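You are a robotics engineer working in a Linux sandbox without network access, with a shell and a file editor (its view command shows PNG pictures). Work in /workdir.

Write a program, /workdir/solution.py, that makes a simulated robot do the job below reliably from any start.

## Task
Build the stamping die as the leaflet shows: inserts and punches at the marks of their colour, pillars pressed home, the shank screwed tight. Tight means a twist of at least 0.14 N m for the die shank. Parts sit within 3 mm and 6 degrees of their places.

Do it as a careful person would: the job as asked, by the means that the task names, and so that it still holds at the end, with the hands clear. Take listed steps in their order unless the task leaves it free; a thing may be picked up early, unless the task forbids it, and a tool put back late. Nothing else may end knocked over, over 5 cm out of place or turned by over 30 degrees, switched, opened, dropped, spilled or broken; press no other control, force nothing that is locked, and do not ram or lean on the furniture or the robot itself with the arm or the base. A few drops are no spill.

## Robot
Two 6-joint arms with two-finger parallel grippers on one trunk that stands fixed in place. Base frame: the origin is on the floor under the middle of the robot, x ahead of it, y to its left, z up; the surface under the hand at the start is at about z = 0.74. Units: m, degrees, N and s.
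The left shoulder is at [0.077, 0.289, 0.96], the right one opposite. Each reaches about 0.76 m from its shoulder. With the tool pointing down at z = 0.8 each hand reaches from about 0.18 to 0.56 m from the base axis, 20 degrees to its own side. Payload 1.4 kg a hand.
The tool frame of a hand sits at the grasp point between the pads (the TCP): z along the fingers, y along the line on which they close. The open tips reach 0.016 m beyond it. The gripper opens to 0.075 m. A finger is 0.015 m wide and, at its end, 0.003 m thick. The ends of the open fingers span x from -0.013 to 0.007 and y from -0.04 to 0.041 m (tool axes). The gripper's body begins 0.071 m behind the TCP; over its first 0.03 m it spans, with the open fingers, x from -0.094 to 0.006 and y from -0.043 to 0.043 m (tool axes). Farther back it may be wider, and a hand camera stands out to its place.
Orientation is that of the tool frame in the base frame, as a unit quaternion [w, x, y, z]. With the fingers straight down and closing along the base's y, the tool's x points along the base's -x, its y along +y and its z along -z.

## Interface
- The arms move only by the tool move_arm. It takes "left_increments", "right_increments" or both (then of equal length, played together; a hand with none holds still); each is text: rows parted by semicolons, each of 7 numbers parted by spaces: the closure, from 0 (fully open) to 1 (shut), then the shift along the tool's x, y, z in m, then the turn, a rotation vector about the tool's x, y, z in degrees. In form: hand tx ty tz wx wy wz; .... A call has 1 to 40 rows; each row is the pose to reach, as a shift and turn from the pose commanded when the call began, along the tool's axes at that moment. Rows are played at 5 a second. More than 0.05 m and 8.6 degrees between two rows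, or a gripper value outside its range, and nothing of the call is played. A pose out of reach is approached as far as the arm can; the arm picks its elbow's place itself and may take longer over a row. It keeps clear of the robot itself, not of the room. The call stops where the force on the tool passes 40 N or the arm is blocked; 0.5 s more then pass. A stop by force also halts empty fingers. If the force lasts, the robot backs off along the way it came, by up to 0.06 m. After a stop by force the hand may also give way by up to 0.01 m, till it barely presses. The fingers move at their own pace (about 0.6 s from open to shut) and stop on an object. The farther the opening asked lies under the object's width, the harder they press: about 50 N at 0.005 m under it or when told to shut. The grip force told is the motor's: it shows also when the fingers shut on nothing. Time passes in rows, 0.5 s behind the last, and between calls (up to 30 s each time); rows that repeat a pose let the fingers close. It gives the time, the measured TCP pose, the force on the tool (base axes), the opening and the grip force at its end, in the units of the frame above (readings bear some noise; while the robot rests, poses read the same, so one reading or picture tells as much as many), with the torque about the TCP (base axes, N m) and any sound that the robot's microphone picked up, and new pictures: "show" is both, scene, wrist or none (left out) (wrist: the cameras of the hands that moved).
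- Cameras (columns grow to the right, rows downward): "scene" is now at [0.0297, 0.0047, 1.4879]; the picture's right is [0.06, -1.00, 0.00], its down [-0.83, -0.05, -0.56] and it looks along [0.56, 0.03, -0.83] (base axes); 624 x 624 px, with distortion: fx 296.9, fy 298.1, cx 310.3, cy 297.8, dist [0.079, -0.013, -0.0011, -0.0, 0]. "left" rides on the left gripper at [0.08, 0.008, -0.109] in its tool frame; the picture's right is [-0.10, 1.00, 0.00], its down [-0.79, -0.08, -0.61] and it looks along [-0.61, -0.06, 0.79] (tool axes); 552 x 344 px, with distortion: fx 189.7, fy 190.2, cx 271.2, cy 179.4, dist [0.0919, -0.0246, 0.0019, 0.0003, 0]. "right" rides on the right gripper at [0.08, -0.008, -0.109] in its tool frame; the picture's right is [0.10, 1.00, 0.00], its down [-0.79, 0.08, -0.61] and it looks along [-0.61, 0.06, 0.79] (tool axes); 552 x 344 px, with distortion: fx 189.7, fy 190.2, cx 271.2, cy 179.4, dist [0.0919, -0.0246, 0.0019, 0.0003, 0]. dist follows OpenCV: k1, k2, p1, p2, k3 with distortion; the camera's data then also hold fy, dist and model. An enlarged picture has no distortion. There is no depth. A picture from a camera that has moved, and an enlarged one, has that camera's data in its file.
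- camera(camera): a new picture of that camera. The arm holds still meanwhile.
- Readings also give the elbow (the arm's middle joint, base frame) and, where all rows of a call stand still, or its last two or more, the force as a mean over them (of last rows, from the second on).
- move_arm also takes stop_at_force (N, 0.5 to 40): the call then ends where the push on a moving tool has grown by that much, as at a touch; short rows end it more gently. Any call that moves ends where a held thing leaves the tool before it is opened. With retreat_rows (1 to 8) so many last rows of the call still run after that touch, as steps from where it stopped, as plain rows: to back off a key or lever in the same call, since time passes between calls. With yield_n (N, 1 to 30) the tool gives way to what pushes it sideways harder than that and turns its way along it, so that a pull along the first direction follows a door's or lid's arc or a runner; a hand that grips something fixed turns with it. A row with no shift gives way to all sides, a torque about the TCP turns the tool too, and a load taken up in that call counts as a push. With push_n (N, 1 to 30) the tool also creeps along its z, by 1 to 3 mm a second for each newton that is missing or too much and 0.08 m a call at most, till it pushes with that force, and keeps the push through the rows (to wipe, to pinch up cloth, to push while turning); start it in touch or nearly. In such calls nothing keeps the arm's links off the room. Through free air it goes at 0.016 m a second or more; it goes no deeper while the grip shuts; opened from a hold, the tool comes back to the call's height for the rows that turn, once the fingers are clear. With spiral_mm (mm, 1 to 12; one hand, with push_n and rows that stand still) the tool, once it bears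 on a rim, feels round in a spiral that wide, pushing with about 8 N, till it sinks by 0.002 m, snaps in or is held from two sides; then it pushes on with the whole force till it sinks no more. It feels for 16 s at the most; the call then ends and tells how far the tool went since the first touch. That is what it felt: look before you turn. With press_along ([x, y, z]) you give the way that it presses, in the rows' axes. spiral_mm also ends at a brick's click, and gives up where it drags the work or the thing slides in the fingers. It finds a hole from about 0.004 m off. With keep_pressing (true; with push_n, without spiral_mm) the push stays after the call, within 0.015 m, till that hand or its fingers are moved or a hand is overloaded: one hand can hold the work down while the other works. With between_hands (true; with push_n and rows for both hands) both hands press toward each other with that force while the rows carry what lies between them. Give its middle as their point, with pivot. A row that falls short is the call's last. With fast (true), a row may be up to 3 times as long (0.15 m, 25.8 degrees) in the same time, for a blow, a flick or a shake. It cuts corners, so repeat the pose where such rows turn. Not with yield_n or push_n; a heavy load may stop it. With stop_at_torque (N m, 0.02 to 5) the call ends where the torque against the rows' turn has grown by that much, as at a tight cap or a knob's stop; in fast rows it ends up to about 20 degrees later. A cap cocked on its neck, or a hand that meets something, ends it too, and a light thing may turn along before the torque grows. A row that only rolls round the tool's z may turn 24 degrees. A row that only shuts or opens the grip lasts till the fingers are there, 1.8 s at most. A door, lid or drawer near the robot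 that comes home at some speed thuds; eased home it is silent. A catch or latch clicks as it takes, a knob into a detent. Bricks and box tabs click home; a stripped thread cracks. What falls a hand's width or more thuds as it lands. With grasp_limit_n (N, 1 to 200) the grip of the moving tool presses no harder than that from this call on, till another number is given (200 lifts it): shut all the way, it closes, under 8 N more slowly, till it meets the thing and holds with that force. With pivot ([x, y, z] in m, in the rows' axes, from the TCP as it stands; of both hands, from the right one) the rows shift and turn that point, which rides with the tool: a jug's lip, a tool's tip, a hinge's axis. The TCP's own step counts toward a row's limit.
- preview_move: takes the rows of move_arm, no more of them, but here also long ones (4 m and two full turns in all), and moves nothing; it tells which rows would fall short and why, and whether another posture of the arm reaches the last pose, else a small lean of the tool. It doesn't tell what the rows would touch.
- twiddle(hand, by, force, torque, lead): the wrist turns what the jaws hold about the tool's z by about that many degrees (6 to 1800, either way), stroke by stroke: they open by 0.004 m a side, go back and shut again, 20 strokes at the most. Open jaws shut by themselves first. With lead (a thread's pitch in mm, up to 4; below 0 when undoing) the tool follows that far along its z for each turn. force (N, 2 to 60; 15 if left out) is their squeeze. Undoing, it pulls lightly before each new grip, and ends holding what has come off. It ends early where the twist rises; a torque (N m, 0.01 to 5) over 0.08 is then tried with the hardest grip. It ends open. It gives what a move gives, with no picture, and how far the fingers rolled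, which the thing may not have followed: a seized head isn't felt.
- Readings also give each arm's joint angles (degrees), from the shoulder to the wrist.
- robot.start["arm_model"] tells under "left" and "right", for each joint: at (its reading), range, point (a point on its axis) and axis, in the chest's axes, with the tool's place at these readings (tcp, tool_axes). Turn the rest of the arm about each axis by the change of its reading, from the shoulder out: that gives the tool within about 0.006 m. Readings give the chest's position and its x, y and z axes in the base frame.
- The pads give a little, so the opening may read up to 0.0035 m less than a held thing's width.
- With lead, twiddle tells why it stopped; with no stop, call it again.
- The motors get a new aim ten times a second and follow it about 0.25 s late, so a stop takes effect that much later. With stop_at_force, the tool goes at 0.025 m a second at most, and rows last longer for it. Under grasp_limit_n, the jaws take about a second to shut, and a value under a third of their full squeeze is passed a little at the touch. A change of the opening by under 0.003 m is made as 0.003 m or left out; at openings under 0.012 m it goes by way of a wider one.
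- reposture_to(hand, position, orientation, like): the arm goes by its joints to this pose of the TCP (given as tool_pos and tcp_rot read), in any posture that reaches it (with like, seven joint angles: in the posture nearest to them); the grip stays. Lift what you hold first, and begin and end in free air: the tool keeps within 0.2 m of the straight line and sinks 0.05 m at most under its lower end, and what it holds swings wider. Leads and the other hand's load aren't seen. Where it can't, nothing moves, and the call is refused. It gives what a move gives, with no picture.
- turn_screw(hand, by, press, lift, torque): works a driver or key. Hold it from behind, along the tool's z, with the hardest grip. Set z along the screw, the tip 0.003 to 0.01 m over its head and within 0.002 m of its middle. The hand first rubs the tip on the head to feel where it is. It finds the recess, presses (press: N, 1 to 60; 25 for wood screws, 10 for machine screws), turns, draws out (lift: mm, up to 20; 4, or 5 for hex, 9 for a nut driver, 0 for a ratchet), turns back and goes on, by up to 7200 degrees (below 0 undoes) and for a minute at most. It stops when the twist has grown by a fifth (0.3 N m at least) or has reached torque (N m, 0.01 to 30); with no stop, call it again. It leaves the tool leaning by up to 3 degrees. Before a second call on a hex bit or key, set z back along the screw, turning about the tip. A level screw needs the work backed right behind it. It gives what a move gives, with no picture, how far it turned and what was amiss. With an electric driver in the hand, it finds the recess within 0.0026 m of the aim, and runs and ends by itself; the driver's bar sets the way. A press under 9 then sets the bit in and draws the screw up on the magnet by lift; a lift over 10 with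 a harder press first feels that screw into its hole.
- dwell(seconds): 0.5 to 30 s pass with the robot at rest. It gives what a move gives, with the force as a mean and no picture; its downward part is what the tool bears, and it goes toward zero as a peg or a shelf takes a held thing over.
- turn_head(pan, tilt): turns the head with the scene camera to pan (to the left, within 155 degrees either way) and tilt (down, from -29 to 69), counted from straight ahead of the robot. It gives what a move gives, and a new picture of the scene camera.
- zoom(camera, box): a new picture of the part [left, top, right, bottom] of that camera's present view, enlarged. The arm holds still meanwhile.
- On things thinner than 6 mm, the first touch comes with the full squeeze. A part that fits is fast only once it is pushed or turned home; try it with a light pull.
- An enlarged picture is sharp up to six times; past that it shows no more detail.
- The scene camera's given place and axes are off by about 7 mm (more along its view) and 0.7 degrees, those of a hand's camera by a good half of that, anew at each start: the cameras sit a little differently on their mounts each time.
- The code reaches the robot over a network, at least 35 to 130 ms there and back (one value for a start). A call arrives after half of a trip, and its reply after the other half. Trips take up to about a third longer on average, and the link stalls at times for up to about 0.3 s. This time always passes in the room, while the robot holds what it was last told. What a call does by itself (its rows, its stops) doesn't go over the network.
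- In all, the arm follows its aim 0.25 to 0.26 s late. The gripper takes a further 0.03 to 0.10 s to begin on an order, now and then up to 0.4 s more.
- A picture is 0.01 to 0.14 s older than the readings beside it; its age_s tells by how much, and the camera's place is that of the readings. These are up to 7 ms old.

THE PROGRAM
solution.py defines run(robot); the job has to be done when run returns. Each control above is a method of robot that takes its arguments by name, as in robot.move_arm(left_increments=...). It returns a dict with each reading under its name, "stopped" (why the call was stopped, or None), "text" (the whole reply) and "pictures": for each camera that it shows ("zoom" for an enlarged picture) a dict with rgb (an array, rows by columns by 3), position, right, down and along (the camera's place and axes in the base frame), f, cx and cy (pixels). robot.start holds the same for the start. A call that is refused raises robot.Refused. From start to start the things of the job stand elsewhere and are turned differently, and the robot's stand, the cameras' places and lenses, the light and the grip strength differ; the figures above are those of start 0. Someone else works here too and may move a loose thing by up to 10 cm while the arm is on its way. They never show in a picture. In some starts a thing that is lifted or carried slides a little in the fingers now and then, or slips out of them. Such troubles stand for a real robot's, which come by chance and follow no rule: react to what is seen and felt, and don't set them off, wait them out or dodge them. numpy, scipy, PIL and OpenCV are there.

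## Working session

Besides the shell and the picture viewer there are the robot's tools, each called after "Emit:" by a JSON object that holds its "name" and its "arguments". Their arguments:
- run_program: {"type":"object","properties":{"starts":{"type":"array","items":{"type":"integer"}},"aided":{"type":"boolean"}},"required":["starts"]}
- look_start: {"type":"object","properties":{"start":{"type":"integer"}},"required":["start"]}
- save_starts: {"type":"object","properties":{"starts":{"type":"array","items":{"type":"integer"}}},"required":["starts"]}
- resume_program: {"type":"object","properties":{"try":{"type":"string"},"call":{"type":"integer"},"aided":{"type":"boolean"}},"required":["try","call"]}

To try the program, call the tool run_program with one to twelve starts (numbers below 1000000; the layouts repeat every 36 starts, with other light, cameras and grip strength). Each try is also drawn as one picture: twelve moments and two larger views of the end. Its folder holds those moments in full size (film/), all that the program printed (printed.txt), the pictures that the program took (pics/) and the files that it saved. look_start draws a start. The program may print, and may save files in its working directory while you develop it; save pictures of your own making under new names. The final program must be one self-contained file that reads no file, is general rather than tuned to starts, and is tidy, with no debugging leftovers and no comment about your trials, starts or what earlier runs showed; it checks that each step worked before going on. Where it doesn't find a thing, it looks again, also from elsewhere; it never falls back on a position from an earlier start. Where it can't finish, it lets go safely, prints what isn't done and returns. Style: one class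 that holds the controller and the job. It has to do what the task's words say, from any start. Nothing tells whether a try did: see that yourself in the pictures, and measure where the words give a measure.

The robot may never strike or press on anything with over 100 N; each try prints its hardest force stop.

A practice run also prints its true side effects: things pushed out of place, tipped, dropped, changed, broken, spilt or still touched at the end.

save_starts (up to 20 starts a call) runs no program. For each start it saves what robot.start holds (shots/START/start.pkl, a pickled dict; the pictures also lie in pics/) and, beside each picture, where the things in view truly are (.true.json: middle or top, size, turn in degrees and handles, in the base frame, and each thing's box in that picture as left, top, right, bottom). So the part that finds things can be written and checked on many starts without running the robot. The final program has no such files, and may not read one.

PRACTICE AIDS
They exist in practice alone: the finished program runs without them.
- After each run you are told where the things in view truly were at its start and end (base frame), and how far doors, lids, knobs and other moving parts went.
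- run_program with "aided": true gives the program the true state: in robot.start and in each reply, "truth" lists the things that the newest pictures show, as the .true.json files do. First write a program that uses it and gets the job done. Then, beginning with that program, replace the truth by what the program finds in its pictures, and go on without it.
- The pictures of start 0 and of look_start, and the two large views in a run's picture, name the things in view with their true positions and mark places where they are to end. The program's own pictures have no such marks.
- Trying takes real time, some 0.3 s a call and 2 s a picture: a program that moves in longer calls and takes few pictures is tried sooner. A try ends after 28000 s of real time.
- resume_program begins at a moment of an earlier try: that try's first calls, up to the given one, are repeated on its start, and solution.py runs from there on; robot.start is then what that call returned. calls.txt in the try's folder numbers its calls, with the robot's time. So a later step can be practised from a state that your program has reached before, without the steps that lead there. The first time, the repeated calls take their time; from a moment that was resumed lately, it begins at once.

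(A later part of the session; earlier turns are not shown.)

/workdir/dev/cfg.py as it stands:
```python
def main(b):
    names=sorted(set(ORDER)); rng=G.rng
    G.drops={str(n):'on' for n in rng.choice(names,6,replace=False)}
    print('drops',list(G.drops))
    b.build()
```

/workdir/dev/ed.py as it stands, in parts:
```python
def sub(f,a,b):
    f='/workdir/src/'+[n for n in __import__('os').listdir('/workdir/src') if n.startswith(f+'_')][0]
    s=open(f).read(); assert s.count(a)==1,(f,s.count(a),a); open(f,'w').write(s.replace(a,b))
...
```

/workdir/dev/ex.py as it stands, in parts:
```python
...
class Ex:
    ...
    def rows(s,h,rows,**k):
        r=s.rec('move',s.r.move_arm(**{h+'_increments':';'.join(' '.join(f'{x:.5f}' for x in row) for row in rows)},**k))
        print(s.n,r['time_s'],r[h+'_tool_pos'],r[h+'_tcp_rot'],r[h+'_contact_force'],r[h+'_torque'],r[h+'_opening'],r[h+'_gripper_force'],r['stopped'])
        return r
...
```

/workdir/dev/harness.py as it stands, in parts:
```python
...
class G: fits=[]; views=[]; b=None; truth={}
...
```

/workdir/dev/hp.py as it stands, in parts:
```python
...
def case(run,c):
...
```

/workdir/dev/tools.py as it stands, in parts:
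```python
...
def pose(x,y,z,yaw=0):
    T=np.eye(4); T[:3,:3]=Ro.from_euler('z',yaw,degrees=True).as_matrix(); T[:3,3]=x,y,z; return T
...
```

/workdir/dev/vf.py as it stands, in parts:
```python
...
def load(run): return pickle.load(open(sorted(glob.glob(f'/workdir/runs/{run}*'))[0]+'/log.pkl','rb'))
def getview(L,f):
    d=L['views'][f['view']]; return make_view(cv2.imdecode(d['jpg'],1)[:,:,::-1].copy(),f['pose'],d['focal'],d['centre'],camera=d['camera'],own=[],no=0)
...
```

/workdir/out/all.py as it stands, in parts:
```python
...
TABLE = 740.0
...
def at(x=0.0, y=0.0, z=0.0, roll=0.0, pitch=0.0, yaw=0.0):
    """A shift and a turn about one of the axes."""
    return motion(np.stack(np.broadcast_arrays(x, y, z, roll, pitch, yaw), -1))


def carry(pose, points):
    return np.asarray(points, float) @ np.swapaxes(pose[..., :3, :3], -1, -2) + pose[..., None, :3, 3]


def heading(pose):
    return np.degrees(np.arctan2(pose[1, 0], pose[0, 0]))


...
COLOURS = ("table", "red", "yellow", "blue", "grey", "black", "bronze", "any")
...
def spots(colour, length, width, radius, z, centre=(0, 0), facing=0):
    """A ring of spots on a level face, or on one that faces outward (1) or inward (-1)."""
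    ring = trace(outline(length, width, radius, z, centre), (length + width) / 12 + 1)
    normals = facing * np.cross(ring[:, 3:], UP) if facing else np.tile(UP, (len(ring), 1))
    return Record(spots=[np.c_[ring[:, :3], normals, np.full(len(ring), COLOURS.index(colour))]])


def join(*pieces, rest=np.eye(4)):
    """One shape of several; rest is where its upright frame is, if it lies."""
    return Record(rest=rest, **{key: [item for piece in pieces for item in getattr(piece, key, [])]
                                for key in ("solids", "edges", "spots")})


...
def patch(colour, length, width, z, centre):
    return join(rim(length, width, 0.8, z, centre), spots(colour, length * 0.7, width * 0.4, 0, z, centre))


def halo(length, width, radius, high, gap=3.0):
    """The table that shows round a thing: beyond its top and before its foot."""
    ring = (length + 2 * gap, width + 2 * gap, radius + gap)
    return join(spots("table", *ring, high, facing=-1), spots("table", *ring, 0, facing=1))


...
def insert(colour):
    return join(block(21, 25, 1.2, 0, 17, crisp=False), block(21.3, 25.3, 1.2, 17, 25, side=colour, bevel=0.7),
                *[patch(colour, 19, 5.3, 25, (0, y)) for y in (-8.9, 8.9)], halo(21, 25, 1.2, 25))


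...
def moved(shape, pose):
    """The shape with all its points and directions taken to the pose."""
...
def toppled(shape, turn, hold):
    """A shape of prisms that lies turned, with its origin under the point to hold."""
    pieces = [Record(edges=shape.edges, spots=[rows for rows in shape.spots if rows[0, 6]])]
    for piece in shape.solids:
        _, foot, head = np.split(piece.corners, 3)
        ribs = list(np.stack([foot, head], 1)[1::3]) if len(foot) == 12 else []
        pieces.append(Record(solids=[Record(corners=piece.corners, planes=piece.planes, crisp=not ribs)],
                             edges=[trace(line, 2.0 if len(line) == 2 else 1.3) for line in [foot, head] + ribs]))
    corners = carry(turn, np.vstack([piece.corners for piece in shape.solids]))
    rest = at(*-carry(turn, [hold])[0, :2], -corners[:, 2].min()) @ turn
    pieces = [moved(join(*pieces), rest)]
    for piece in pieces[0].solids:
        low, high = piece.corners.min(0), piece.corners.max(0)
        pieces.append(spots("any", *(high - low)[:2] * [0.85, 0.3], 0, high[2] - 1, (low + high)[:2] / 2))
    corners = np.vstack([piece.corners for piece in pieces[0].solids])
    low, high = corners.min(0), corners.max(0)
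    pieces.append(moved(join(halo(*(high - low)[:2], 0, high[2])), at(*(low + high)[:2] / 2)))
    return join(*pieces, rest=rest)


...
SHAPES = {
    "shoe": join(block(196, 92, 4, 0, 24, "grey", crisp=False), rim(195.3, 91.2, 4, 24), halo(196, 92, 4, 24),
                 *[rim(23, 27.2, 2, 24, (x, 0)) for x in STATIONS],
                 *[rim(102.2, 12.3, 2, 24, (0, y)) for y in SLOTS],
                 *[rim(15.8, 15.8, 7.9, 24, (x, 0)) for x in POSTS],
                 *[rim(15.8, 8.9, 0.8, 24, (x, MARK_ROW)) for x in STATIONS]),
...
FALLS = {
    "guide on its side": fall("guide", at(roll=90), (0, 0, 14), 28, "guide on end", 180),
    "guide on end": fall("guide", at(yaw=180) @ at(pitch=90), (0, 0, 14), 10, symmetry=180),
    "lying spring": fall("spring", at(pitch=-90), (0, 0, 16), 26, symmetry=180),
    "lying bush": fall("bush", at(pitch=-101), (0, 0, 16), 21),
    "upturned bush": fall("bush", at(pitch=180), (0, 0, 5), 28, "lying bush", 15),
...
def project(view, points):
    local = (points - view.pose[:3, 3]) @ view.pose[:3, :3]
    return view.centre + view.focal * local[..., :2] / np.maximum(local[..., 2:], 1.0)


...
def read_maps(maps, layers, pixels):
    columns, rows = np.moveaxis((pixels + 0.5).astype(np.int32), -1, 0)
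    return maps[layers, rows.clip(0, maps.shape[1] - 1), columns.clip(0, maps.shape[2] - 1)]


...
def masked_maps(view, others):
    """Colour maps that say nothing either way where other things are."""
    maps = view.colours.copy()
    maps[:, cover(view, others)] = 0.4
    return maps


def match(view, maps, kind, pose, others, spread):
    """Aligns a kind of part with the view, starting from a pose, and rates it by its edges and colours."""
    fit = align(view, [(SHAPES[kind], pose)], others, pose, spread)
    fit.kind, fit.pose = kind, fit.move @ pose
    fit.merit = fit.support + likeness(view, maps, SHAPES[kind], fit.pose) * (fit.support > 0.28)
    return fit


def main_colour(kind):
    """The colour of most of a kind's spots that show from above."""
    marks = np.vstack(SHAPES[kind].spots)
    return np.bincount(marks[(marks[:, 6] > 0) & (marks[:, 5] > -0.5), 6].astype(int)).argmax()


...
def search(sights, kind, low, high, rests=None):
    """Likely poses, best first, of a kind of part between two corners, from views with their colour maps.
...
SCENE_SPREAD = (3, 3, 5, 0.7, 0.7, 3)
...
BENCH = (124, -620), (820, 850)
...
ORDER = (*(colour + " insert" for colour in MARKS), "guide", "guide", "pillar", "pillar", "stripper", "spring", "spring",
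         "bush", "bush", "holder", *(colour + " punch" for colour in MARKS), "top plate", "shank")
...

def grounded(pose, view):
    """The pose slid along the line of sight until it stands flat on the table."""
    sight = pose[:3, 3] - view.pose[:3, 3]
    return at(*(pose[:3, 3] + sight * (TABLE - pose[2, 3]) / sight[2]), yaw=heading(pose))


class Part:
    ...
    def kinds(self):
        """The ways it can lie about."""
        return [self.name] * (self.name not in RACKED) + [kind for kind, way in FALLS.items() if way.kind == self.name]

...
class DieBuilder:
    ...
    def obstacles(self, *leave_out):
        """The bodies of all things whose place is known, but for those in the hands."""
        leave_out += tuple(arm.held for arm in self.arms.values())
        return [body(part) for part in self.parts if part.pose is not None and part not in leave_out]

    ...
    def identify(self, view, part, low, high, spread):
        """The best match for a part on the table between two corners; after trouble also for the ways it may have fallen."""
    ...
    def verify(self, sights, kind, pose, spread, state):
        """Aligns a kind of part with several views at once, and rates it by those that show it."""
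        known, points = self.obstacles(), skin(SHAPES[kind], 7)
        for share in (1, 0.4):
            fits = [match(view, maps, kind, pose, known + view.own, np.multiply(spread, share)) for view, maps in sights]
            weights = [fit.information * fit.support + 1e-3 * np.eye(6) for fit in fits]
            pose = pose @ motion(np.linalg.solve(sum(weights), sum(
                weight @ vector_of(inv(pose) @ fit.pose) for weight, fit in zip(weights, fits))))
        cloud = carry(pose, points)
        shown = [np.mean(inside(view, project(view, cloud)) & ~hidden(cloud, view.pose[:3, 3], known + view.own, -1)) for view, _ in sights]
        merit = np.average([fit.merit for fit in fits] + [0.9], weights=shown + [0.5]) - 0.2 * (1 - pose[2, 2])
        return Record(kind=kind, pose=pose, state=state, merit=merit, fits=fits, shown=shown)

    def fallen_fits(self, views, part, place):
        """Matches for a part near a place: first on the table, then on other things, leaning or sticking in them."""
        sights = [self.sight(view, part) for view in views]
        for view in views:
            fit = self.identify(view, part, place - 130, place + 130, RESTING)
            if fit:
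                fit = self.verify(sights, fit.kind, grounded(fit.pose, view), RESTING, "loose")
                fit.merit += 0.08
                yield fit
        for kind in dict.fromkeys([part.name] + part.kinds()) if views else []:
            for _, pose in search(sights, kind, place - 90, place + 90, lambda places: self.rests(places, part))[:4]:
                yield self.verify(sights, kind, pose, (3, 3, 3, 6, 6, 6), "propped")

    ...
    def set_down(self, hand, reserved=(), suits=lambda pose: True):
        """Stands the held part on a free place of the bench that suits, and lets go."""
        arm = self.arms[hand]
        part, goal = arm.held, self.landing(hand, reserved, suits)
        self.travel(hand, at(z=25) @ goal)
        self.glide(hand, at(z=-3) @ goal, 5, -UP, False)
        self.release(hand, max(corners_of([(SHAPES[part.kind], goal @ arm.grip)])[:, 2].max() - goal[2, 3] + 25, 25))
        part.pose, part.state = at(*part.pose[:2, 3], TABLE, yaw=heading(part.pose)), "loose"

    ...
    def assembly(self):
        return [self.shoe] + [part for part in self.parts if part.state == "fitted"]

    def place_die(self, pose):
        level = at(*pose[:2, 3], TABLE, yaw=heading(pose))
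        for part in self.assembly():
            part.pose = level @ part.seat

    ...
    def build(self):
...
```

```bash
cd /workdir; time timeout 550 python3 dev/hp.py 049_start72:149 049_start72:211 049_start72:246 049_start73:141 049_start73:468 049_start74:107 049_start75:113 049_start75:137 2>&1 | tail -40
```

```text
049_start72:149 3 14 s [( ([344., -2., 776.]), 0, 157)]
    propped blue insert [343.  -2. 782.] tilt 5 1.56 [0.67, 0.75, 0.83] [1. 1. 1.]
    propped blue insert on its side [347.  -2. 775.] tilt 14 1.45 [0.62, 0.62, 0.73] [0.9 0.9 0.9]
049_start72:211 3 28 s [( ([326., -45., 776.]), 0, 219)]
    propped grey insert [325. -45. 781.] tilt 2 1.35 [0.67, 0.75, 0.85] [1. 1. 1.]
    propped grey insert on its side [326. -43. 779.] tilt 33 1.34 [0.64, 0.59, 0.69] [1. 1. 1.]
049_start72:246 3 26 s [( ([317., -37., 776.]), 0, 254)]
    propped upturned grey insert [317. -37. 780.] tilt 13 1.28 [0.79, 0.57, 0.75] [1. 1. 1.]
    propped upturned grey insert [316. -36. 770.] tilt 4 1.27 [0.65, 0.65, 0.81] [0.8 0.8 0.8]
049_start73:141 3 15 s [( ([382., 77., 776.]), 90, 149)]
    propped yellow insert on its side [387.  82. 777.] tilt 2 1.61 [0.75, 0.79, 0.78] [1. 1. 1.]
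    propped upturned yellow insert [387.  82. 777.] tilt 91 1.41 [0.77, 0.79, 0.79] [1. 1. 1.]
049_start73:468 3 3 s [( ([ 314., -430., 748.]), 90, 476), ( ([562., -47., 756.]), 0, 476)]
    propped lying spring [311. 102. 749.] tilt 9 1.26 [0.97, 0.97, 0.99] [0.1 0.2 0.2]
    propped lying spring [303. 108. 748.] tilt 7 1.22 [0.95, 0.97, 0.99] [0.1 0.2 0.2]
049_start74:107 3 14 s [( ([301., -54., 776.]), 90, 115)]
    propped yellow insert on its side [298. -57. 777.] tilt 4 1.54 [0.78, 0.75, 0.74] [1. 1. 1.]
    propped yellow insert on its face [298. -55. 779.] tilt 4 1.4 [0.65, 0.62, 0.6] [1. 1. 1.]
049_start75:113 3 14 s [( ([389., -82., 776.]), 0, 121)]
    propped yellow insert [389. -84. 782.] tilt 7 1.54 [0.69, 0.74, 0.73] [1. 1. 1.]
    propped yellow insert [388. -83. 783.] tilt 2 1.54 [0.71, 0.73, 0.75] [1. 1. 1.]
049_start75:137 3 11 s [( ([ 381., -178., 752.]), 180, 145)]
    propped yellow insert on its side [333.  10. 774.] tilt 7 1.12 [0.51, 0.42, 0.41] [0.8 0.8 0.8]
    propped yellow insert on its side [336.   6. 759.] tilt 24 1.1 [0.49, 0.54, 0.51] [0.4 0.4 0.4]
real	2m7.340s
user	2m47.300s
sys	0m4.793s
```

```bash
cd /workdir; cat dev/hv.py dev/off.py; python3 dev/hv.py 049_start75:137 049_start73:468; grep -n "spring" runs/049_start73/trace.txt | head -20 | cut -c1-220
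```

```text
"""hv.py RUN:call ... : the views taken by hunts (raw) after that call"""
from vf import *
ims=[]
for a in sys.argv[1:]:
    run,c=a.split(':'); L=load(run); V=[v for v in L['views'] if v['call']>int(c) and v['camera']!='scene'][:3]
    for v in V: ims.append(label(cv2.imdecode(v['jpg'],1)[:,:,::-1].copy(),f"{run} {v['call']}"))
sheet(ims,3)
import sys,pickle
sys.path.insert(0,'/workdir/dev')
from lib import *
def load(run,state,call=None):
    b=DieBuilder.__new__(DieBuilder); vars(b).update(pickle.load(open(f'/workdir/runs/{run}/state_{state}.pkl','rb')))
    if call:
        L=pickle.load(open(f'/workdir/runs/{run}/log.pkl','rb'))['log']; b.reading=[d for d in L if d['n']<=call and 'left_tool_pos' in d][-1]
    return b
def why(b,hand,joints,points,obstacles,floor=TABLE):
    arm=b.arms[hand]; chain=arm.base@np.array(frames(hand,np.atleast_2d(joints)+arm.offsets)); cloud=carry(chain[-1]@arm.tip,points)
    fore=carry(chain[2],np.linspace([-60,0,60],LINKS[3],8)); aims=forward(hand,joints)
    return np.array([clearance(cloud,obstacles),clearance(cloud[:,len(PALM_SKIN):],[CROSSBAR]),clearance(fore,obstacles,65)-40,clearance(carry(aims,HULL),[TRUNK]),cloud[...,2].min()-floor,cloud[:,:len(PALM_SKIN),2].min()-TABLE]).round(1)
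424:[452 t849 f589] find_closely spring [411.8 -72.2 743.6] [np.float64(0.83), np.float64(0.82)]
427:[456 t853 f589] grasp spring w 24.5
429:[457 t855 f589] take spring left cost 0.18 tilt 15 open 44
431:[460 t860 f589] DROP spring on [367.  75. 874.] die [-56.  34. 134.]
438:[468 t873 f603] review ['spring'] [] [ 1.8  0.   2.3  0.1 -0.1 -0.1] s0.85 14
442:[476 t894 f642] PROP lying spring [312. 102. 750.] tilt 19 1.41 [0.99, 0.34, 1.0]
443:[476 t894 f642] PROP lying spring [311. 111. 782.] tilt 44 1.27 [0.91, 0.72, 0.76]
444:[476 t894 f642] hunt lying spring propped [309. 110. 738.] 39 true [(array([ 314., -430.,  748.]), 90, 476), (array([562., -47., 756.]), 0, 476)]
445:[476 t894 f642] plan_pickup lying spring twist_for None
446:[476 t894 f642] !! shove the spring cannot be reached
447:[476 t894 f642] TROUBLE the spring cannot be reached.
451:[482 t935 f656] review ['lying spring'] [] [ 0.7 -0.5  2.3  0.1 -0.1 -0. ] s0.85 14
455:[490 t956 f695] PROP lying spring [299. 104. 764.] tilt 42 0.82 [0.28, 0.42, 0.35]
456:[490 t956 f695] PROP spring [307. 114. 778.] tilt 11 0.75 [0.35, 0.36, 0.4]
457:[490 t956 f695] hunt lying spring loose None 39 true [(array([ 314., -430.,  748.]), 90, 490), (array([562., -47., 756.]), 0, 490)]
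460:[495 t979 f702] find_closely spring [564.7 -40.5 741. ] [np.float64(0.84), np.float64(0.84), np.float64(0.84), np.float64(0.4), np.float64(0.48), np.float64(0.48), np.float64(0.45)]
464:[499 t985 f702] grasp spring w 24.5
466:[500 t986 f702] take spring right cost 1.02 tilt 25 open 44
476:[508 t996 f706] enter spring right [-0. -0.  0.]
479:[510 t1000 f706] press spring True '' 2.0 [-0.8 -0.4 -0.3]
```

```bash
cd /workdir; time timeout 570 python3 dev/hp.py 049_start76:254 049_start76:384 049_start76:682 049_start77:132 049_start77:155 049_start77:376 048_start53:628 048_start44:613 048_start47:239 048_start40:525 048_start40:305 2>&1 | tail -40
```

```text
049_start76:254 3 13 s [( ([365., 432., 754.]), 0, 262), ( ([341., 62., 778.]), 0, 262)]
    propped guide [342.  62. 782.] tilt 2 1.47 [0.83, 0.73, 0.78] [0.9 0.9 0.9]
    propped guide [342.  63. 782.] tilt 1 1.47 [0.85, 0.72, 0.78] [0.9 0.9 0.9]
049_start76:384 3 2 s [( ([355., 357., 755.]), 0, 392)]
    propped stripper [358. 359. 754.] tilt 3 1.7 [0.88, 0.89, 0.87] [0.8 0.8 0.8]
049_start76:682 1 17 s [( ([283., 26., 865.]), 0, 687)]
    propped grey punch [284.  27. 883.] tilt 3 1.55 [0.88] [1.]
    propped grey punch [283.  26. 882.] tilt 5 1.5 [0.81] [1.]
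049_start77:132 3 15 s [( ([310., 47., 774.]), 90, 141)]
    propped yellow insert on its face [308.  54. 777.] tilt 18 1.48 [0.67, 0.67, 0.62] [1. 1. 1.]
    propped yellow insert on its side [304.  53. 775.] tilt 18 1.45 [0.77, 0.62, 0.52] [1. 1. 1.]
049_start77:155 3 16 s [( ([308., 47., 774.]), 90, 164)]
    propped yellow insert on its face [304.  55. 776.] tilt 1 1.51 [0.74, 0.66, 0.7] [1. 1. 1.]
    propped yellow insert on its side [307.  53. 777.] tilt 25 1.49 [0.6, 0.68, 0.67] [1. 1. 1.]
049_start77:376 3 28 s [( ([309., 126., 776.]), 180, 385)]
    propped upturned grey insert [303. 130. 773.] tilt 9 1.28 [0.8, 0.72, 0.56] [1. 1. 1.]
    propped grey insert on its side [301. 130. 777.] tilt 8 1.19 [0.67, 0.6, 0.53] [1. 1. 1.]
048_start53:628 2 8 s [( ([362., 32., 838.]), 86, 634)]
    propped red punch on its side [358.  51. 837.] tilt 29 1.33 [0.81, 0.56] [0.5 0.6]
    propped red punch on its face [355.  48. 842.] tilt 13 1.33 [0.74, 0.56] [0.8 1. ]
048_start44:613 2 10 s [( ([309., 7., 810.]), 1, 620)]
    propped blue punch [315.   8. 830.] tilt 1 1.57 [0.85, 0.83] [0.8 1. ]
    propped blue punch [315.   7. 830.] tilt 4 1.56 [0.84, 0.71] [0.8 1. ]
048_start47:239 2 11 s [( ([519., 515., 754.]), 0, 248), ( ([314., 13., 774.]), 39, 248)]
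    propped guide [311.  17. 776.] tilt 34 1.54 [0.85, 0.93] [0.8 0.8]
    propped guide on its side [311.  17. 776.] tilt 55 1.5 [0.84, 0.93] [0.8 0.8]
048_start40:525 2 10 s [( ([ 490., -147., 778.]), 3, 531)]
    propped yellow punch [ 492. -141.  793.] tilt 4 1.64 [0.9, 0.88] [0.7 0.7]
    propped yellow punch [ 492. -140.  793.] tilt 5 1.61 [0.87, 0.87] [0.7 0.7]
048_start40:305 2 2 s [( ([378., 374., 753.]), 6, 311)]
    propped stripper [380. 377. 752.] tilt 3 1.45 [0.66, 0.65] [0.9 0.9]
real	2m15.094s
user	2m48.195s
sys	0m6.820s
```

View /workdir/out/m.png

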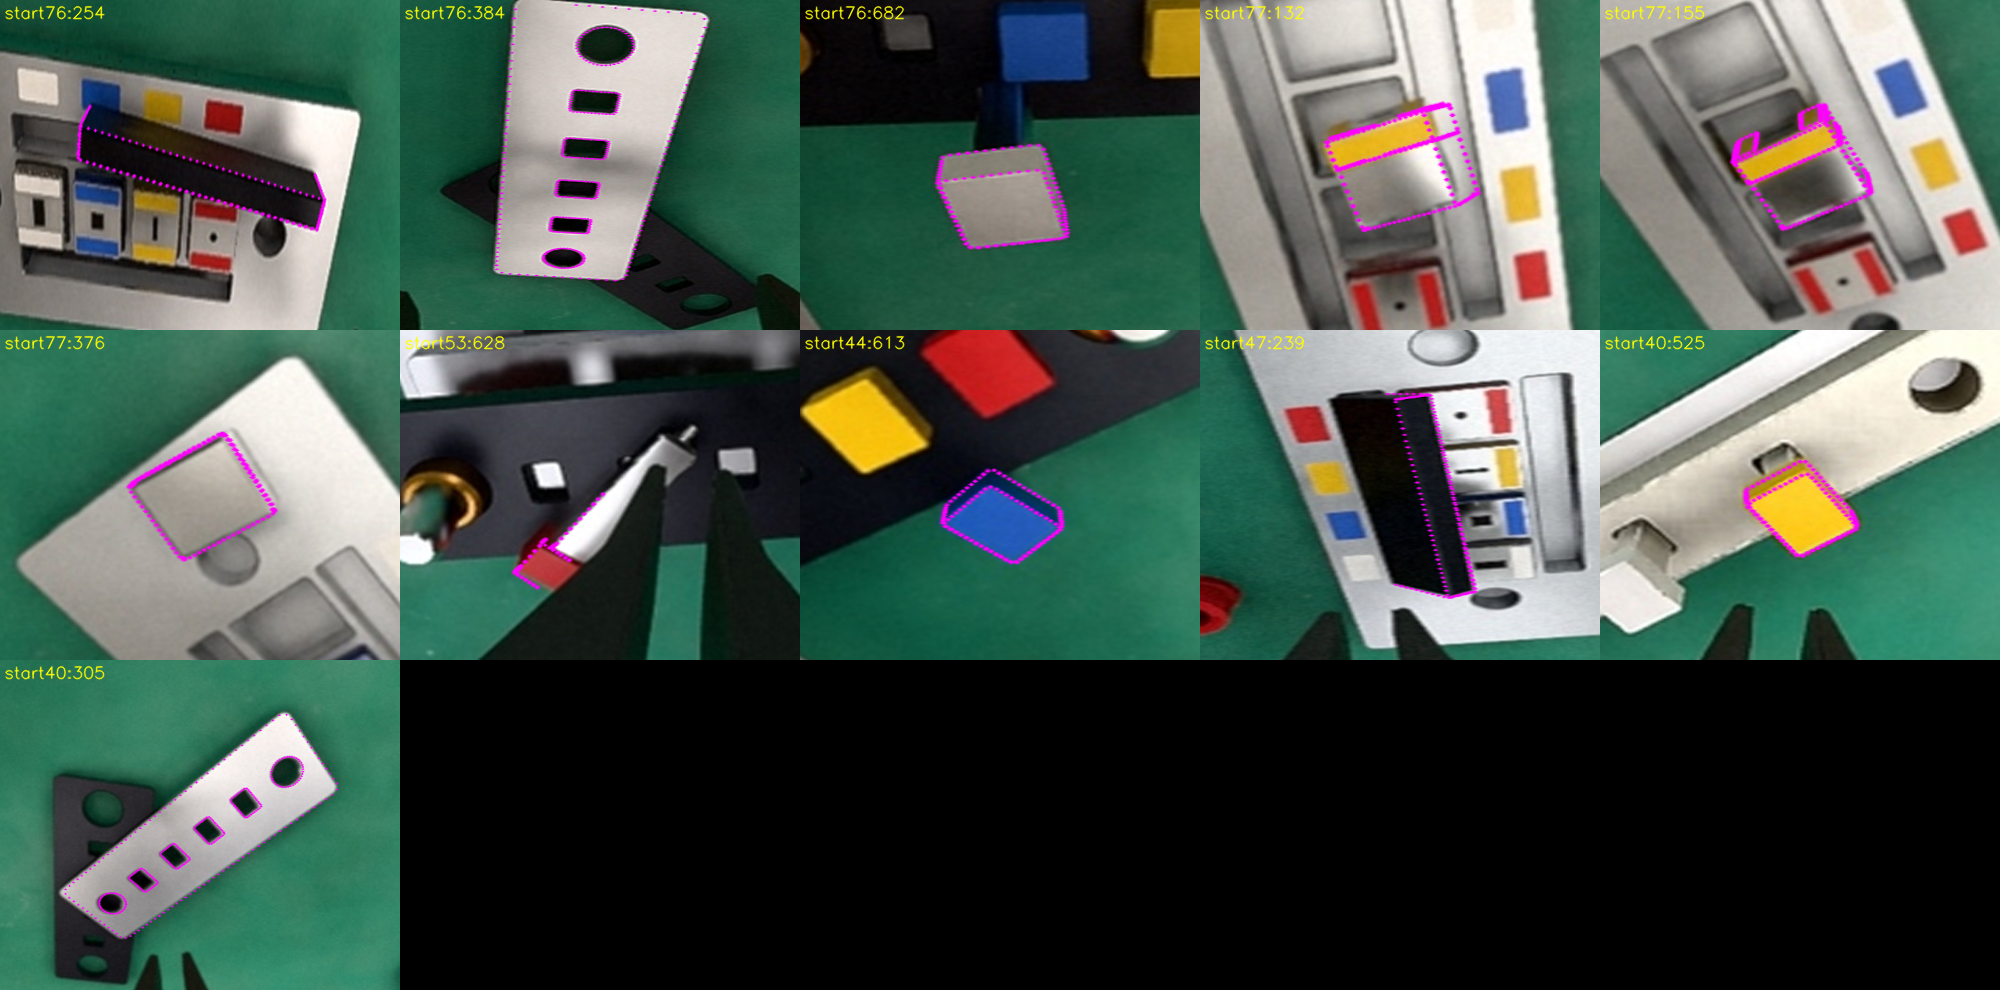

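```bash
cd /workdir; python3 dev/hv.py 049_start75:137; cp out/m.png out/m1.png; python3 - <<'E'
import sys; sys.path.insert(0,'dev')
from vf import *
L=load('049_start73')
V=[v for v in L['views'] if v['camera']=='scene' and 460<v['call']<=468]
im=cv2.imdecode(V[-1]['jpg'],1); print(im.shape); cv2.imwrite('out/m2.png',im)
E
```

```text
(567, 1763, 3)
```

View /workdir/out/m1.png

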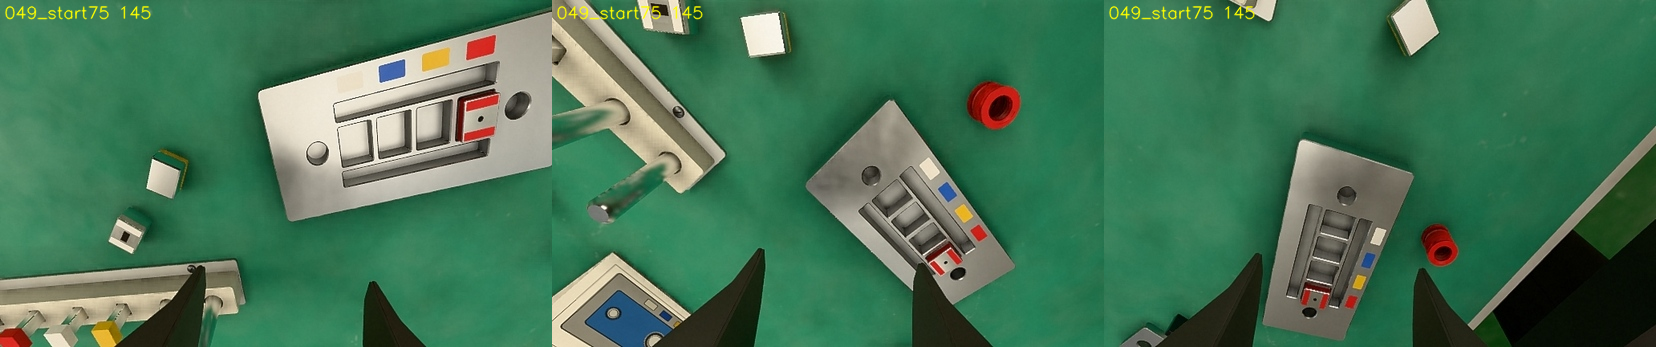

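View /workdir/out/m2.png

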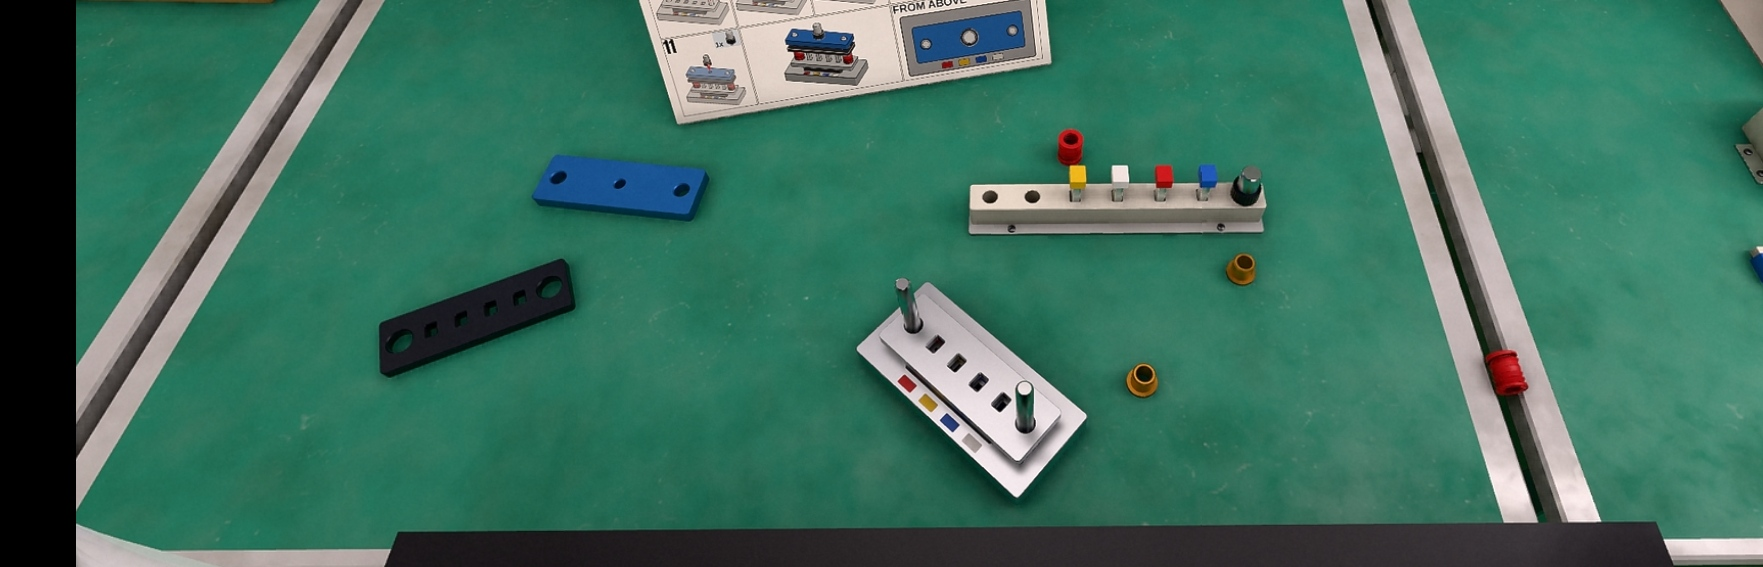

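```bash
cd /workdir; cat > dev/rv.py <<'E'
"""rv.py RUN:state : redo the last scene review before that state for the lost parts"""
import sys; sys.path.insert(0,'/workdir/dev')
import vf,off,lib,time,re
from lib import *
import harness; lib.align=harness._align; harness.tr=lambda *a:None
for a in sys.argv[1:]:
    run,c=a.split(':'); c=int(c); b=off.load(run,c); L=vf.load(run)
    for p in b.parts:
        if not hasattr(p,'traces'): p.traces=[] if p.last is None or p.pose is not None else [p.last[:2,3]]
    if not isinstance(b.clutter,list): b.clutter=[b.clutter*(k in(4,5,7)) for k in range(8)]
    k=max(k for k,v in enumerate(L['views']) if v['camera']=='scene' and v['call']<=c)
    g=[g for g in L['fits'] if g['view']==k and g['by']=='match'][-1]; w=vf.getview(L,g); w.own=g['others'][-3:]; w.camera='scene'
    b.failures=1
    for p in b.parts:
        if p.pose is None:
            f=b.identify(w,p,*BENCH,SCENE_SPREAD); print(a,p.name,f and (f.kind,grounded(f.pose,w)[:3,3].round(),round(f.merit,2),round(f.support,2)))
E
python3 dev/rv.py 049_start73:468 049_start75:137
python3 - <<'E'
import sys; sys.path.insert(0,'dev')
from lib import *
for k in SHAPES:
    if not SHAPES[k].spots or 'yellow' in k or 'blue' in k: continue
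    m=np.vstack(SHAPES[k].spots); m=m[m[:,6]>0]
    print(k,COLOURS[main_colour(k)],COLOURS[np.bincount(m[:,6].astype(int),np.maximum(m[:,5]+.2,0)).argmax()],end=' | ')
E
```

```text
049_start73:468 spring ('lying spring', array([ 319., -428.,  740.]), np.float64(1.54), np.float64(0.67))
049_start75:137 yellow insert None
shoe grey grey | rack grey grey | leaflet grey grey | guide black black | pillar any any | stripper grey grey | holder black black | top plate blue blue | spring red red | bush bronze bronze | shank black black | red insert red red | grey insert grey grey | red punch red red | grey punch grey grey | guide on its side black black | guide on end black any | lying spring red any | lying bush any any | upturned bush any any | lying pillar any any | lying shank any any | red insert on its face red any | red insert on its side red any | upturned red insert red any | red punch on its face red any | red punch on its side red any | grey insert on its face grey any | grey insert on its side grey any | upturned grey insert grey any | grey punch on its face grey any | grey punch on its side grey any | 
```

```bash
cd /workdir; cp -r src out/src_ctx12a; cat dev/ed.py; cat > dev/e10.py <<'E'
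import sys; sys.path.insert(0,'/workdir/dev')
from ed import *
sub('c','''    return np.bincount(marks[(marks[:, 6] > 0) & (marks[:, 5] > -0.5), 6].astype(int)).argmax()''',
'''    shown = marks[:, 5] > (0.5 if "upturned" in kind else -0.5)
    return np.bincount(marks[shown & (marks[:, 6] > 0), 6].astype(int)).argmax()''')
sub('e','''        merit = np.average([fit.merit for fit in fits] + [0.9], weights=shown + [0.5]) - 0.2 * (1 - pose[2, 2])
''','''        merit = np.average([fit.merit for fit in fits] + [0.9], weights=[*np.maximum(np.subtract(shown, 0.2), 0), 0.35])
        merit -= 0.2 * (1 - pose[2, 2])
''')
E
python3 dev/e10.py; python3 dev/rv.py 049_start75:137;  python3 dev/hp.py 049_start75:137 049_start73:468 048_start53:628 049_start77:376
```

```text
def sub(f,a,b):
    f='/workdir/src/'+[n for n in __import__('os').listdir('/workdir/src') if n.startswith(f+'_')][0]
    s=open(f).read(); assert s.count(a)==1,(f,s.count(a),a); open(f,'w').write(s.replace(a,b))
def cut(f,a,z,b):
    f='/workdir/src/'+[n for n in __import__('os').listdir('/workdir/src') if n.startswith(f+'_')][0]
    s=open(f).read(); i=s.index(a); j=s.index(z,i) if z else len(s); open(f,'w').write(s[:i]+b+s[j:])
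049_start75:137 yellow insert None
049_start75:137 3 15 s [( ([ 381., -178., 752.]), 180, 145)]
    propped yellow insert on its side [333.  10. 774.] tilt 7 1.12 [0.51, 0.42, 0.41] [0.8 0.8 0.8]
    propped yellow insert on its side [336.   6. 759.] tilt 24 1.07 [0.49, 0.54, 0.51] [0.4 0.4 0.4]
049_start73:468 3 3 s [( ([ 314., -430., 748.]), 90, 476), ( ([562., -47., 756.]), 0, 476)]
    propped lying spring [311. 102. 749.] tilt 9 0.99 [0.97, 0.97, 0.99] [0.1 0.2 0.2]
    propped lying spring [303. 108. 748.] tilt 7 0.93 [0.95, 0.97, 0.99] [0.1 0.2 0.2]
048_start53:628 2 9 s [( ([362., 32., 838.]), 86, 634)]
    propped red punch on its face [355.  48. 842.] tilt 13 1.34 [0.74, 0.56] [0.8 1. ]
    propped red punch on its side [357.  48. 839.] tilt 11 1.33 [0.64, 0.52] [0.7 0.8]
049_start77:376 3 31 s [( ([309., 126., 776.]), 180, 385)]
    propped upturned grey insert [303. 130. 773.] tilt 9 1.29 [0.8, 0.72, 0.56] [1. 1. 1.]
    propped grey insert on its side [301. 130. 777.] tilt 8 1.2 [0.67, 0.6, 0.53] [1. 1. 1.]
```

```bash
cd /workdir; cat > /tmp/t1.py <<'E'
import sys; sys.path.insert(0,'/workdir/dev')
import hp
from hp import *
b,p,V,line=case('049_start75',137); b.failures=1
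k='upturned yellow insert'; place=p.traces[-1]; print(place,p.name)
for v in V:
    others=b.obstacles(p)+v.own; maps=masked_maps(v,others)
    F=search([(v,maps)],k,np.array([381,-178])-60,np.array([381,-178])+60)
    print([(round(s,2),q[:2,3].round(),round(heading(q))) for s,q in F[:3]])
    if F:
        f=match(v,maps,k,F[0][1],others,RESTING); print(f.support,f.merit)
        m=np.vstack(SHAPES[k].spots); pts=carry(f.pose,m[:,:3]); n=m[:,3:6]@f.pose[:3,:3].T; fa=(n*(v.pose[:3,3]-pts)).sum(1)>0
        val=read_maps(maps,m[:,6].astype(int),project(v,pts))
        print({COLOURS[int(c)]:(int((fa&(m[:,6]==c)).sum()),val[fa&(m[:,6]==c)].mean().round(2)) for c in np.unique(m[:,6])})
E
python3 /tmp/t1.py; grep -n "" runs/049_start75/trace.txt | sed -n '/^[0-9]*:\[12[0-9] /,/^[0-9]*:\[146 /p' | cut -c1-170 | grep -v glide | head -30
```

```text
[387.85 -84.46] yellow insert
[(np.float64(0.36), array([ 381., -178.]), 35), (np.float64(0.32), array([ 379., -177.]), 127), (np.float64(0.31), array([ 381., -177.]), 82)]
0.3834229783337401 0.6348013108794088
{'table': (18, np.float32(0.92)), 'yellow': (18, np.float32(0.01)), 'any': (32, np.float32(0.82))}
[(np.float64(0.45), array([ 356., -198.]), 60), (np.float64(0.45), array([ 353., -197.]), 147), (np.float64(0.41), array([ 370., -187.]), -156)]
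0.0 0.0
{'table': (18, np.float32(1.0)), 'yellow': (18, np.float32(0.0)), 'any': (32, np.float32(0.0))}
[(np.float64(0.45), array([ 384., -185.]), -33), (np.float64(0.45), array([ 384., -186.]), 147), (np.float64(0.44), array([ 388., -181.]), 60)]
0.47828610554977585 0.8859366996378779
{'table': (18, np.float32(0.72)), 'yellow': (18, np.float32(0.0)), 'any': (32, np.float32(1.0))}
85:[120 t278 f217] travel   [-0.5 -0.5  0.2] 
86:[121 t278 f292] PROP yellow insert [388. -83. 783.] tilt 3 1.7 [0.72, 0.76, 0.77]
87:[121 t278 f292] PROP yellow insert [388. -83. 783.] tilt 8 1.68 [0.72, 0.75, 0.77]
88:[121 t278 f292] hunt yellow insert propped [389. -84. 766.] 75 true [(array([389., -82., 776.]), 0, 121)]
89:[122 t296 f292] travel   [-0.6  0.6 -1.5] 
90:[123 t296 f293] find_closely yellow insert [388.8 -84.5 764.8] [np.float64(0.85)]
93:[126 t300 f293] grasp yellow insert w 20.3
95:[128 t302 f293] TEXT move_arm stopped in row 4 (right hand): the held thing left the tool; the commanded pose is now the measured one
96:[128 t303 f293] !! play stopped in row 4 (right hand): the held thing left the tool; the commanded pose is now the measured one
97:[128 t303 f293] TROUBLE stopped in row 4 (right hand): the held thing left the tool; the commanded pose is now the measured one.
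98:[129 t304 f293] regain right False
99:[130 t305 f293] lean [0. 0. 0.] [387.2 -83.  847.1] [-1.2, -1.4, 0.9]
101:[134 t317 f293] travel   [-1.   0.5  1.5] 
102:[134 t317 f293] free_hands
103:[137 t317 f305] review ['yellow insert'] [] [-0.   0.  -0.1 -0.   0.   0. ] s0.85 12
104:[140 t329 f305] travel   [ 0.5 -0.5  0.3] 
105:[142 t333 f305] travel   [-0.1 -0.   0.4] 
106:[144 t337 f305] travel   [ 0.3  0.6 -0.1] 
107:[145 t337 f380] PROP upturned yellow insert [334.  15. 765.] tilt 25 1.14 [0.39, 0.58, 0.66]
108:[145 t337 f380] PROP yellow insert on its face [334.   7. 787.] tilt 17 1.13 [0.32, 0.65, 0.45]
109:[145 t337 f380] hunt yellow insert loose None 75 true [(array([ 381., -178.,  752.]), 180, 145)]
110:[147 t356 f380] travel   [ 0.6 -0.7  0. ] 
111:[150 t363 f380] travel   [ 0.1  0.2 -1. ] 
112:[152 t368 f380] travel   [ 1.  -1.6 -0.8] 
113:[156 t382 f380] travel   [-1.4  0.2  2. ] 
114:[159 t394 f380] travel   [-0.3  0.1 -1. ] 
115:[162 t402 f380] travel   [1.9 0.3 0.3] 
116:[164 t407 f380] travel   [0.3 2.7 1.5] 
117:[166 t412 f380] travel   [-0.7 -0.4 -1.5] 
118:[168 t415 f380] travel   [0.9 1.1 0.2] 
```

```bash
cd /workdir; cat > dev/e11.py <<'E'
import sys; sys.path.insert(0,'/workdir/dev')
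from ed import *
sub('c','''    shown = marks[:, 5] > (0.5 if "upturned" in kind else -0.5)
    return np.bincount(marks[shown & (marks[:, 6] > 0), 6].astype(int)).argmax()''','''    return np.bincount(marks[(marks[:, 6] > 0) & (marks[:, 5] > -0.5), 6].astype(int)).argmax()''')
sub('b','''                *[patch(colour, 19, 5.3, 25, (0, y)) for y in (-8.9, 8.9)], halo(21, 25, 1.2, 25))''',
'''                *[patch(colour, 19, 5.3, 25, (0, y)) for y in (-8.9, 8.9)], halo(21, 25, 1.2, 25),
                moved(join(spots("grey", 15, 19, 0, 0), spots("grey", 8, 10, 0, 0)), at(roll=180)))''')
sub('b','''    pieces = [moved(join(*pieces), rest)]
''','''    pieces = [moved(join(*pieces), rest)]
    pieces[0].spots = [rows[rows[:, 2] > 7] for rows in pieces[0].spots]  # the lower ones lie in shadow
''')
E
python3 dev/e11.py; python3 - <<'E'
import sys; sys.path.insert(0,'dev')
from lib import *
print({k:COLOURS[main_colour(k)] for k in SHAPES if 'yellow' in k or (k in FALLS and 'insert' not in k and 'punch' not in k)})
E
python3 dev/rv.py 049_start75:137 049_start73:468;  python3 dev/hp.py 049_start75:137 049_start73:141 049_start74:107 049_start77:155 049_start72:211 049_start77:376
```

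```text
{'yellow insert': 'yellow', 'yellow punch': 'yellow', 'guide on its side': 'black', 'guide on end': 'black', 'lying spring': 'red', 'lying bush': 'any', 'upturned bush': 'any', 'lying pillar': 'any', 'lying shank': 'any', 'yellow insert on its face': 'yellow', 'yellow insert on its side': 'yellow', 'upturned yellow insert': 'any', 'yellow punch on its face': 'any', 'yellow punch on its side': 'any'}
049_start75:137 yellow insert ('upturned yellow insert', array([ 381., -179.,  740.]), np.float64(1.67), np.float64(0.69))
049_start73:468 spring ('lying spring', array([ 319., -428.,  740.]), np.float64(1.53), np.float64(0.67))
049_start75:137 3 15 s [( ([ 381., -178., 752.]), 180, 145)]
    loose upturned yellow insert [ 381. -179.  746.] tilt 1 1.54 [0.55, 0.66, 0.5] [1.  1.  0.9]
    loose upturned yellow insert [ 381. -179.  747.] tilt 0 1.54 [0.53, 0.66, 0.5] [1.  1.  0.9]
049_start73:141 3 19 s [( ([382., 77., 776.]), 90, 149)]
    propped upturned yellow insert [382.  82. 771.] tilt 2 1.44 [0.62, 0.62, 0.73] [0.9 0.9 0.9]
    propped yellow insert on its side [387.  82. 777.] tilt 1 1.42 [0.76, 0.79, 0.78] [1. 1. 1.]
049_start74:107 3 16 s [( ([301., -54., 776.]), 90, 115)]
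    propped yellow insert on its side [296. -55. 777.] tilt 12 1.4 [0.73, 0.64, 0.68] [1. 1. 1.]
    propped upturned yellow insert [345. -46. 771.] tilt 44 1.36 [0.32, 0.76, 0.61] [0.9 0.9 0.9]
049_start77:155 3 18 s [( ([308., 47., 774.]), 90, 164)]
    propped yellow insert on its side [305.  53. 777.] tilt 17 1.39 [0.7, 0.69, 0.47] [1. 1. 1.]
    propped yellow insert on its face [306.  63. 778.] tilt 17 1.39 [0.53, 0.61, 0.66] [1. 1. 1.]
049_start72:211 3 29 s [( ([326., -45., 776.]), 0, 219)]
    propped upturned grey insert [326. -42. 771.] tilt 14 1.39 [0.6, 0.78, 0.91] [1. 1. 1.]
    propped grey insert [325. -45. 781.] tilt 2 1.35 [0.66, 0.74, 0.85] [1. 1. 1.]
049_start77:376 3 27 s [( ([309., 126., 776.]), 180, 385)]
    propped upturned grey insert [303. 130. 774.] tilt 10 1.3 [0.76, 0.73, 0.62] [1. 1. 1.]
    propped grey insert on its side [309. 129. 777.] tilt 8 1.24 [0.63, 0.7, 0.59] [1. 1. 1.]
```

```bash
cd /workdir; cat > dev/e12.py <<'E'
import sys; sys.path.insert(0,'/workdir/dev')
from ed import *
sub('b','''                *[patch(colour, 19, 5.3, 25, (0, y)) for y in (-8.9, 8.9)], halo(21, 25, 1.2, 25),
                moved(join(spots("grey", 15, 19, 0, 0), spots("grey", 8, 10, 0, 0)), at(roll=180)))''','''                *[patch(colour, 19, 5.3, 25, (0, y)) for y in (-8.9, 8.9)], halo(21, 25, 1.2, 25))''')
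sub('b','''    pieces[0].spots = [rows[rows[:, 2] > 7] for rows in pieces[0].spots]  # the lower ones lie in shadow
''','''    if turn[2, 2] < -0.9:  # upturned, its lowest colours lie in shadow
        pieces[0].spots = [rows[rows[:, 2] > 7] for rows in pieces[0].spots]
''')
sub('e','''        for kind in dict.fromkeys([part.name] + part.kinds()) if views else []:
''','''        kinds = [kind for kind in part.kinds() if not (kind.startswith("upturned") and kind.endswith("insert"))]
        for kind in dict.fromkeys([part.name] + kinds) if views else []:
''')
E
python3 dev/e12.py; python3 dev/rv.py 049_start75:137 049_start73:468;  python3 dev/hp.py 049_start75:137 049_start73:141 049_start74:107  049_start72:211 049_start77:376
```

```text
049_start75:137 yellow insert ('upturned yellow insert', array([ 381., -179.,  740.]), np.float64(1.67), np.float64(0.69))
049_start73:468 spring ('lying spring', array([ 319., -428.,  740.]), np.float64(1.54), np.float64(0.67))
049_start75:137 3 8 s [( ([ 381., -178., 752.]), 180, 145)]
    loose upturned yellow insert [ 381. -179.  746.] tilt 1 1.55 [0.54, 0.69, 0.5] [1.  1.  0.9]
    loose upturned yellow insert [ 381. -179.  748.] tilt 1 1.54 [0.55, 0.65, 0.51] [1.  1.  0.9]
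049_start73:141 3 11 s [( ([382., 77., 776.]), 90, 149)]
    propped yellow insert on its side [387.  82. 777.] tilt 2 1.62 [0.75, 0.79, 0.78] [1. 1. 1.]
    propped yellow insert [387.  82. 777.] tilt 90 1.42 [0.94, 0.96, 0.89] [1. 1. 1.]
049_start74:107 3 10 s [( ([301., -54., 776.]), 90, 115)]
    propped yellow insert on its side [298. -57. 777.] tilt 4 1.55 [0.78, 0.75, 0.74] [1. 1. 1.]
    propped yellow insert on its face [298. -55. 779.] tilt 4 1.4 [0.65, 0.62, 0.6] [1. 1. 1.]
049_start72:211 3 24 s [( ([326., -45., 776.]), 0, 219)]
    propped grey insert [325. -45. 781.] tilt 2 1.36 [0.67, 0.75, 0.85] [1. 1. 1.]
    propped grey insert on its side [326. -43. 779.] tilt 33 1.35 [0.64, 0.59, 0.69] [1. 1. 1.]
049_start77:376 3 23 s [( ([309., 126., 776.]), 180, 385)]
    propped grey insert on its side [301. 130. 777.] tilt 8 1.2 [0.67, 0.6, 0.53] [1. 1. 1.]
    propped grey insert on its face [302.  62. 767.] tilt 28 1.13 [0.57, 0.59, 0.48] [0.6 0.6 0.6]
```

```bash
cd /workdir; cat > dev/e13.py <<'E'
import sys; sys.path.insert(0,'/workdir/dev')
from ed import *
sub('e','''                fit.merit += 0.08
''','''                fit.pose, fit.merit = levelled(fit.pose), fit.merit + 0.08
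''')
sub('d','''def grounded(pose, view):''','''def levelled(pose):
    """The pose stood flat on the table below it."""
    return at(*pose[:2, 3], TABLE, yaw=heading(pose))


def grounded(pose, view):''')
sub('f','''at(*part.pose[:2, 3], TABLE, yaw=heading(part.pose)), "loose"''','''levelled(part.pose), "loose"''')
sub('g','''        level = at(*pose[:2, 3], TABLE, yaw=heading(pose))
        for part in self.assembly():
            part.pose = level @ part.seat''','''        for part in self.assembly():
            part.pose = levelled(pose) @ part.seat''')
E
python3 dev/e13.py; python3 dev/lib.py; cat > dev/cfg.py <<'E'
def main(b):
    names=sorted(set(ORDER)); rng=G.rng
    G.drops={str(n):str(w) for n,w in zip(rng.choice(names,6,replace=False),['on','on','edge','edge','any','any'])}
    print('drops',G.drops)
    b.build()
E
cat dev/sm; cat solution.py
```

```text
#!/bin/bash
# short summary of a run's oddities
for d in /workdir/runs/$1*; do echo "== $(basename $d) $(tail -2 $d/printed.txt | tr '\n' ' ' | cut -c1-150)"; sed 's/np.float64//g; s/  */ /g' $d/trace.txt | grep -E "!!|enter .*(None|[2-9]\.[0-9]?)|seated .* False|TEXT|overlook \['|review \['|seek \['|fmt|press [a-z ]* False|twist_for|shove |hunt |PROP|DROP|put_away" | grep -v -E "heard: snap$|stops so far: [0-9]+$|!! play stopped" | sed -E "s/array//g; s/ t[0-9]+ f[0-9]+//" | cut -c1-${2:-170} | head -${3:-30}; grep -A12 Traceback $d/printed.txt; done
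import sys
sys.path.insert(0, '/workdir/dev')
import harness
def run(robot):
    harness.run(robot)
```

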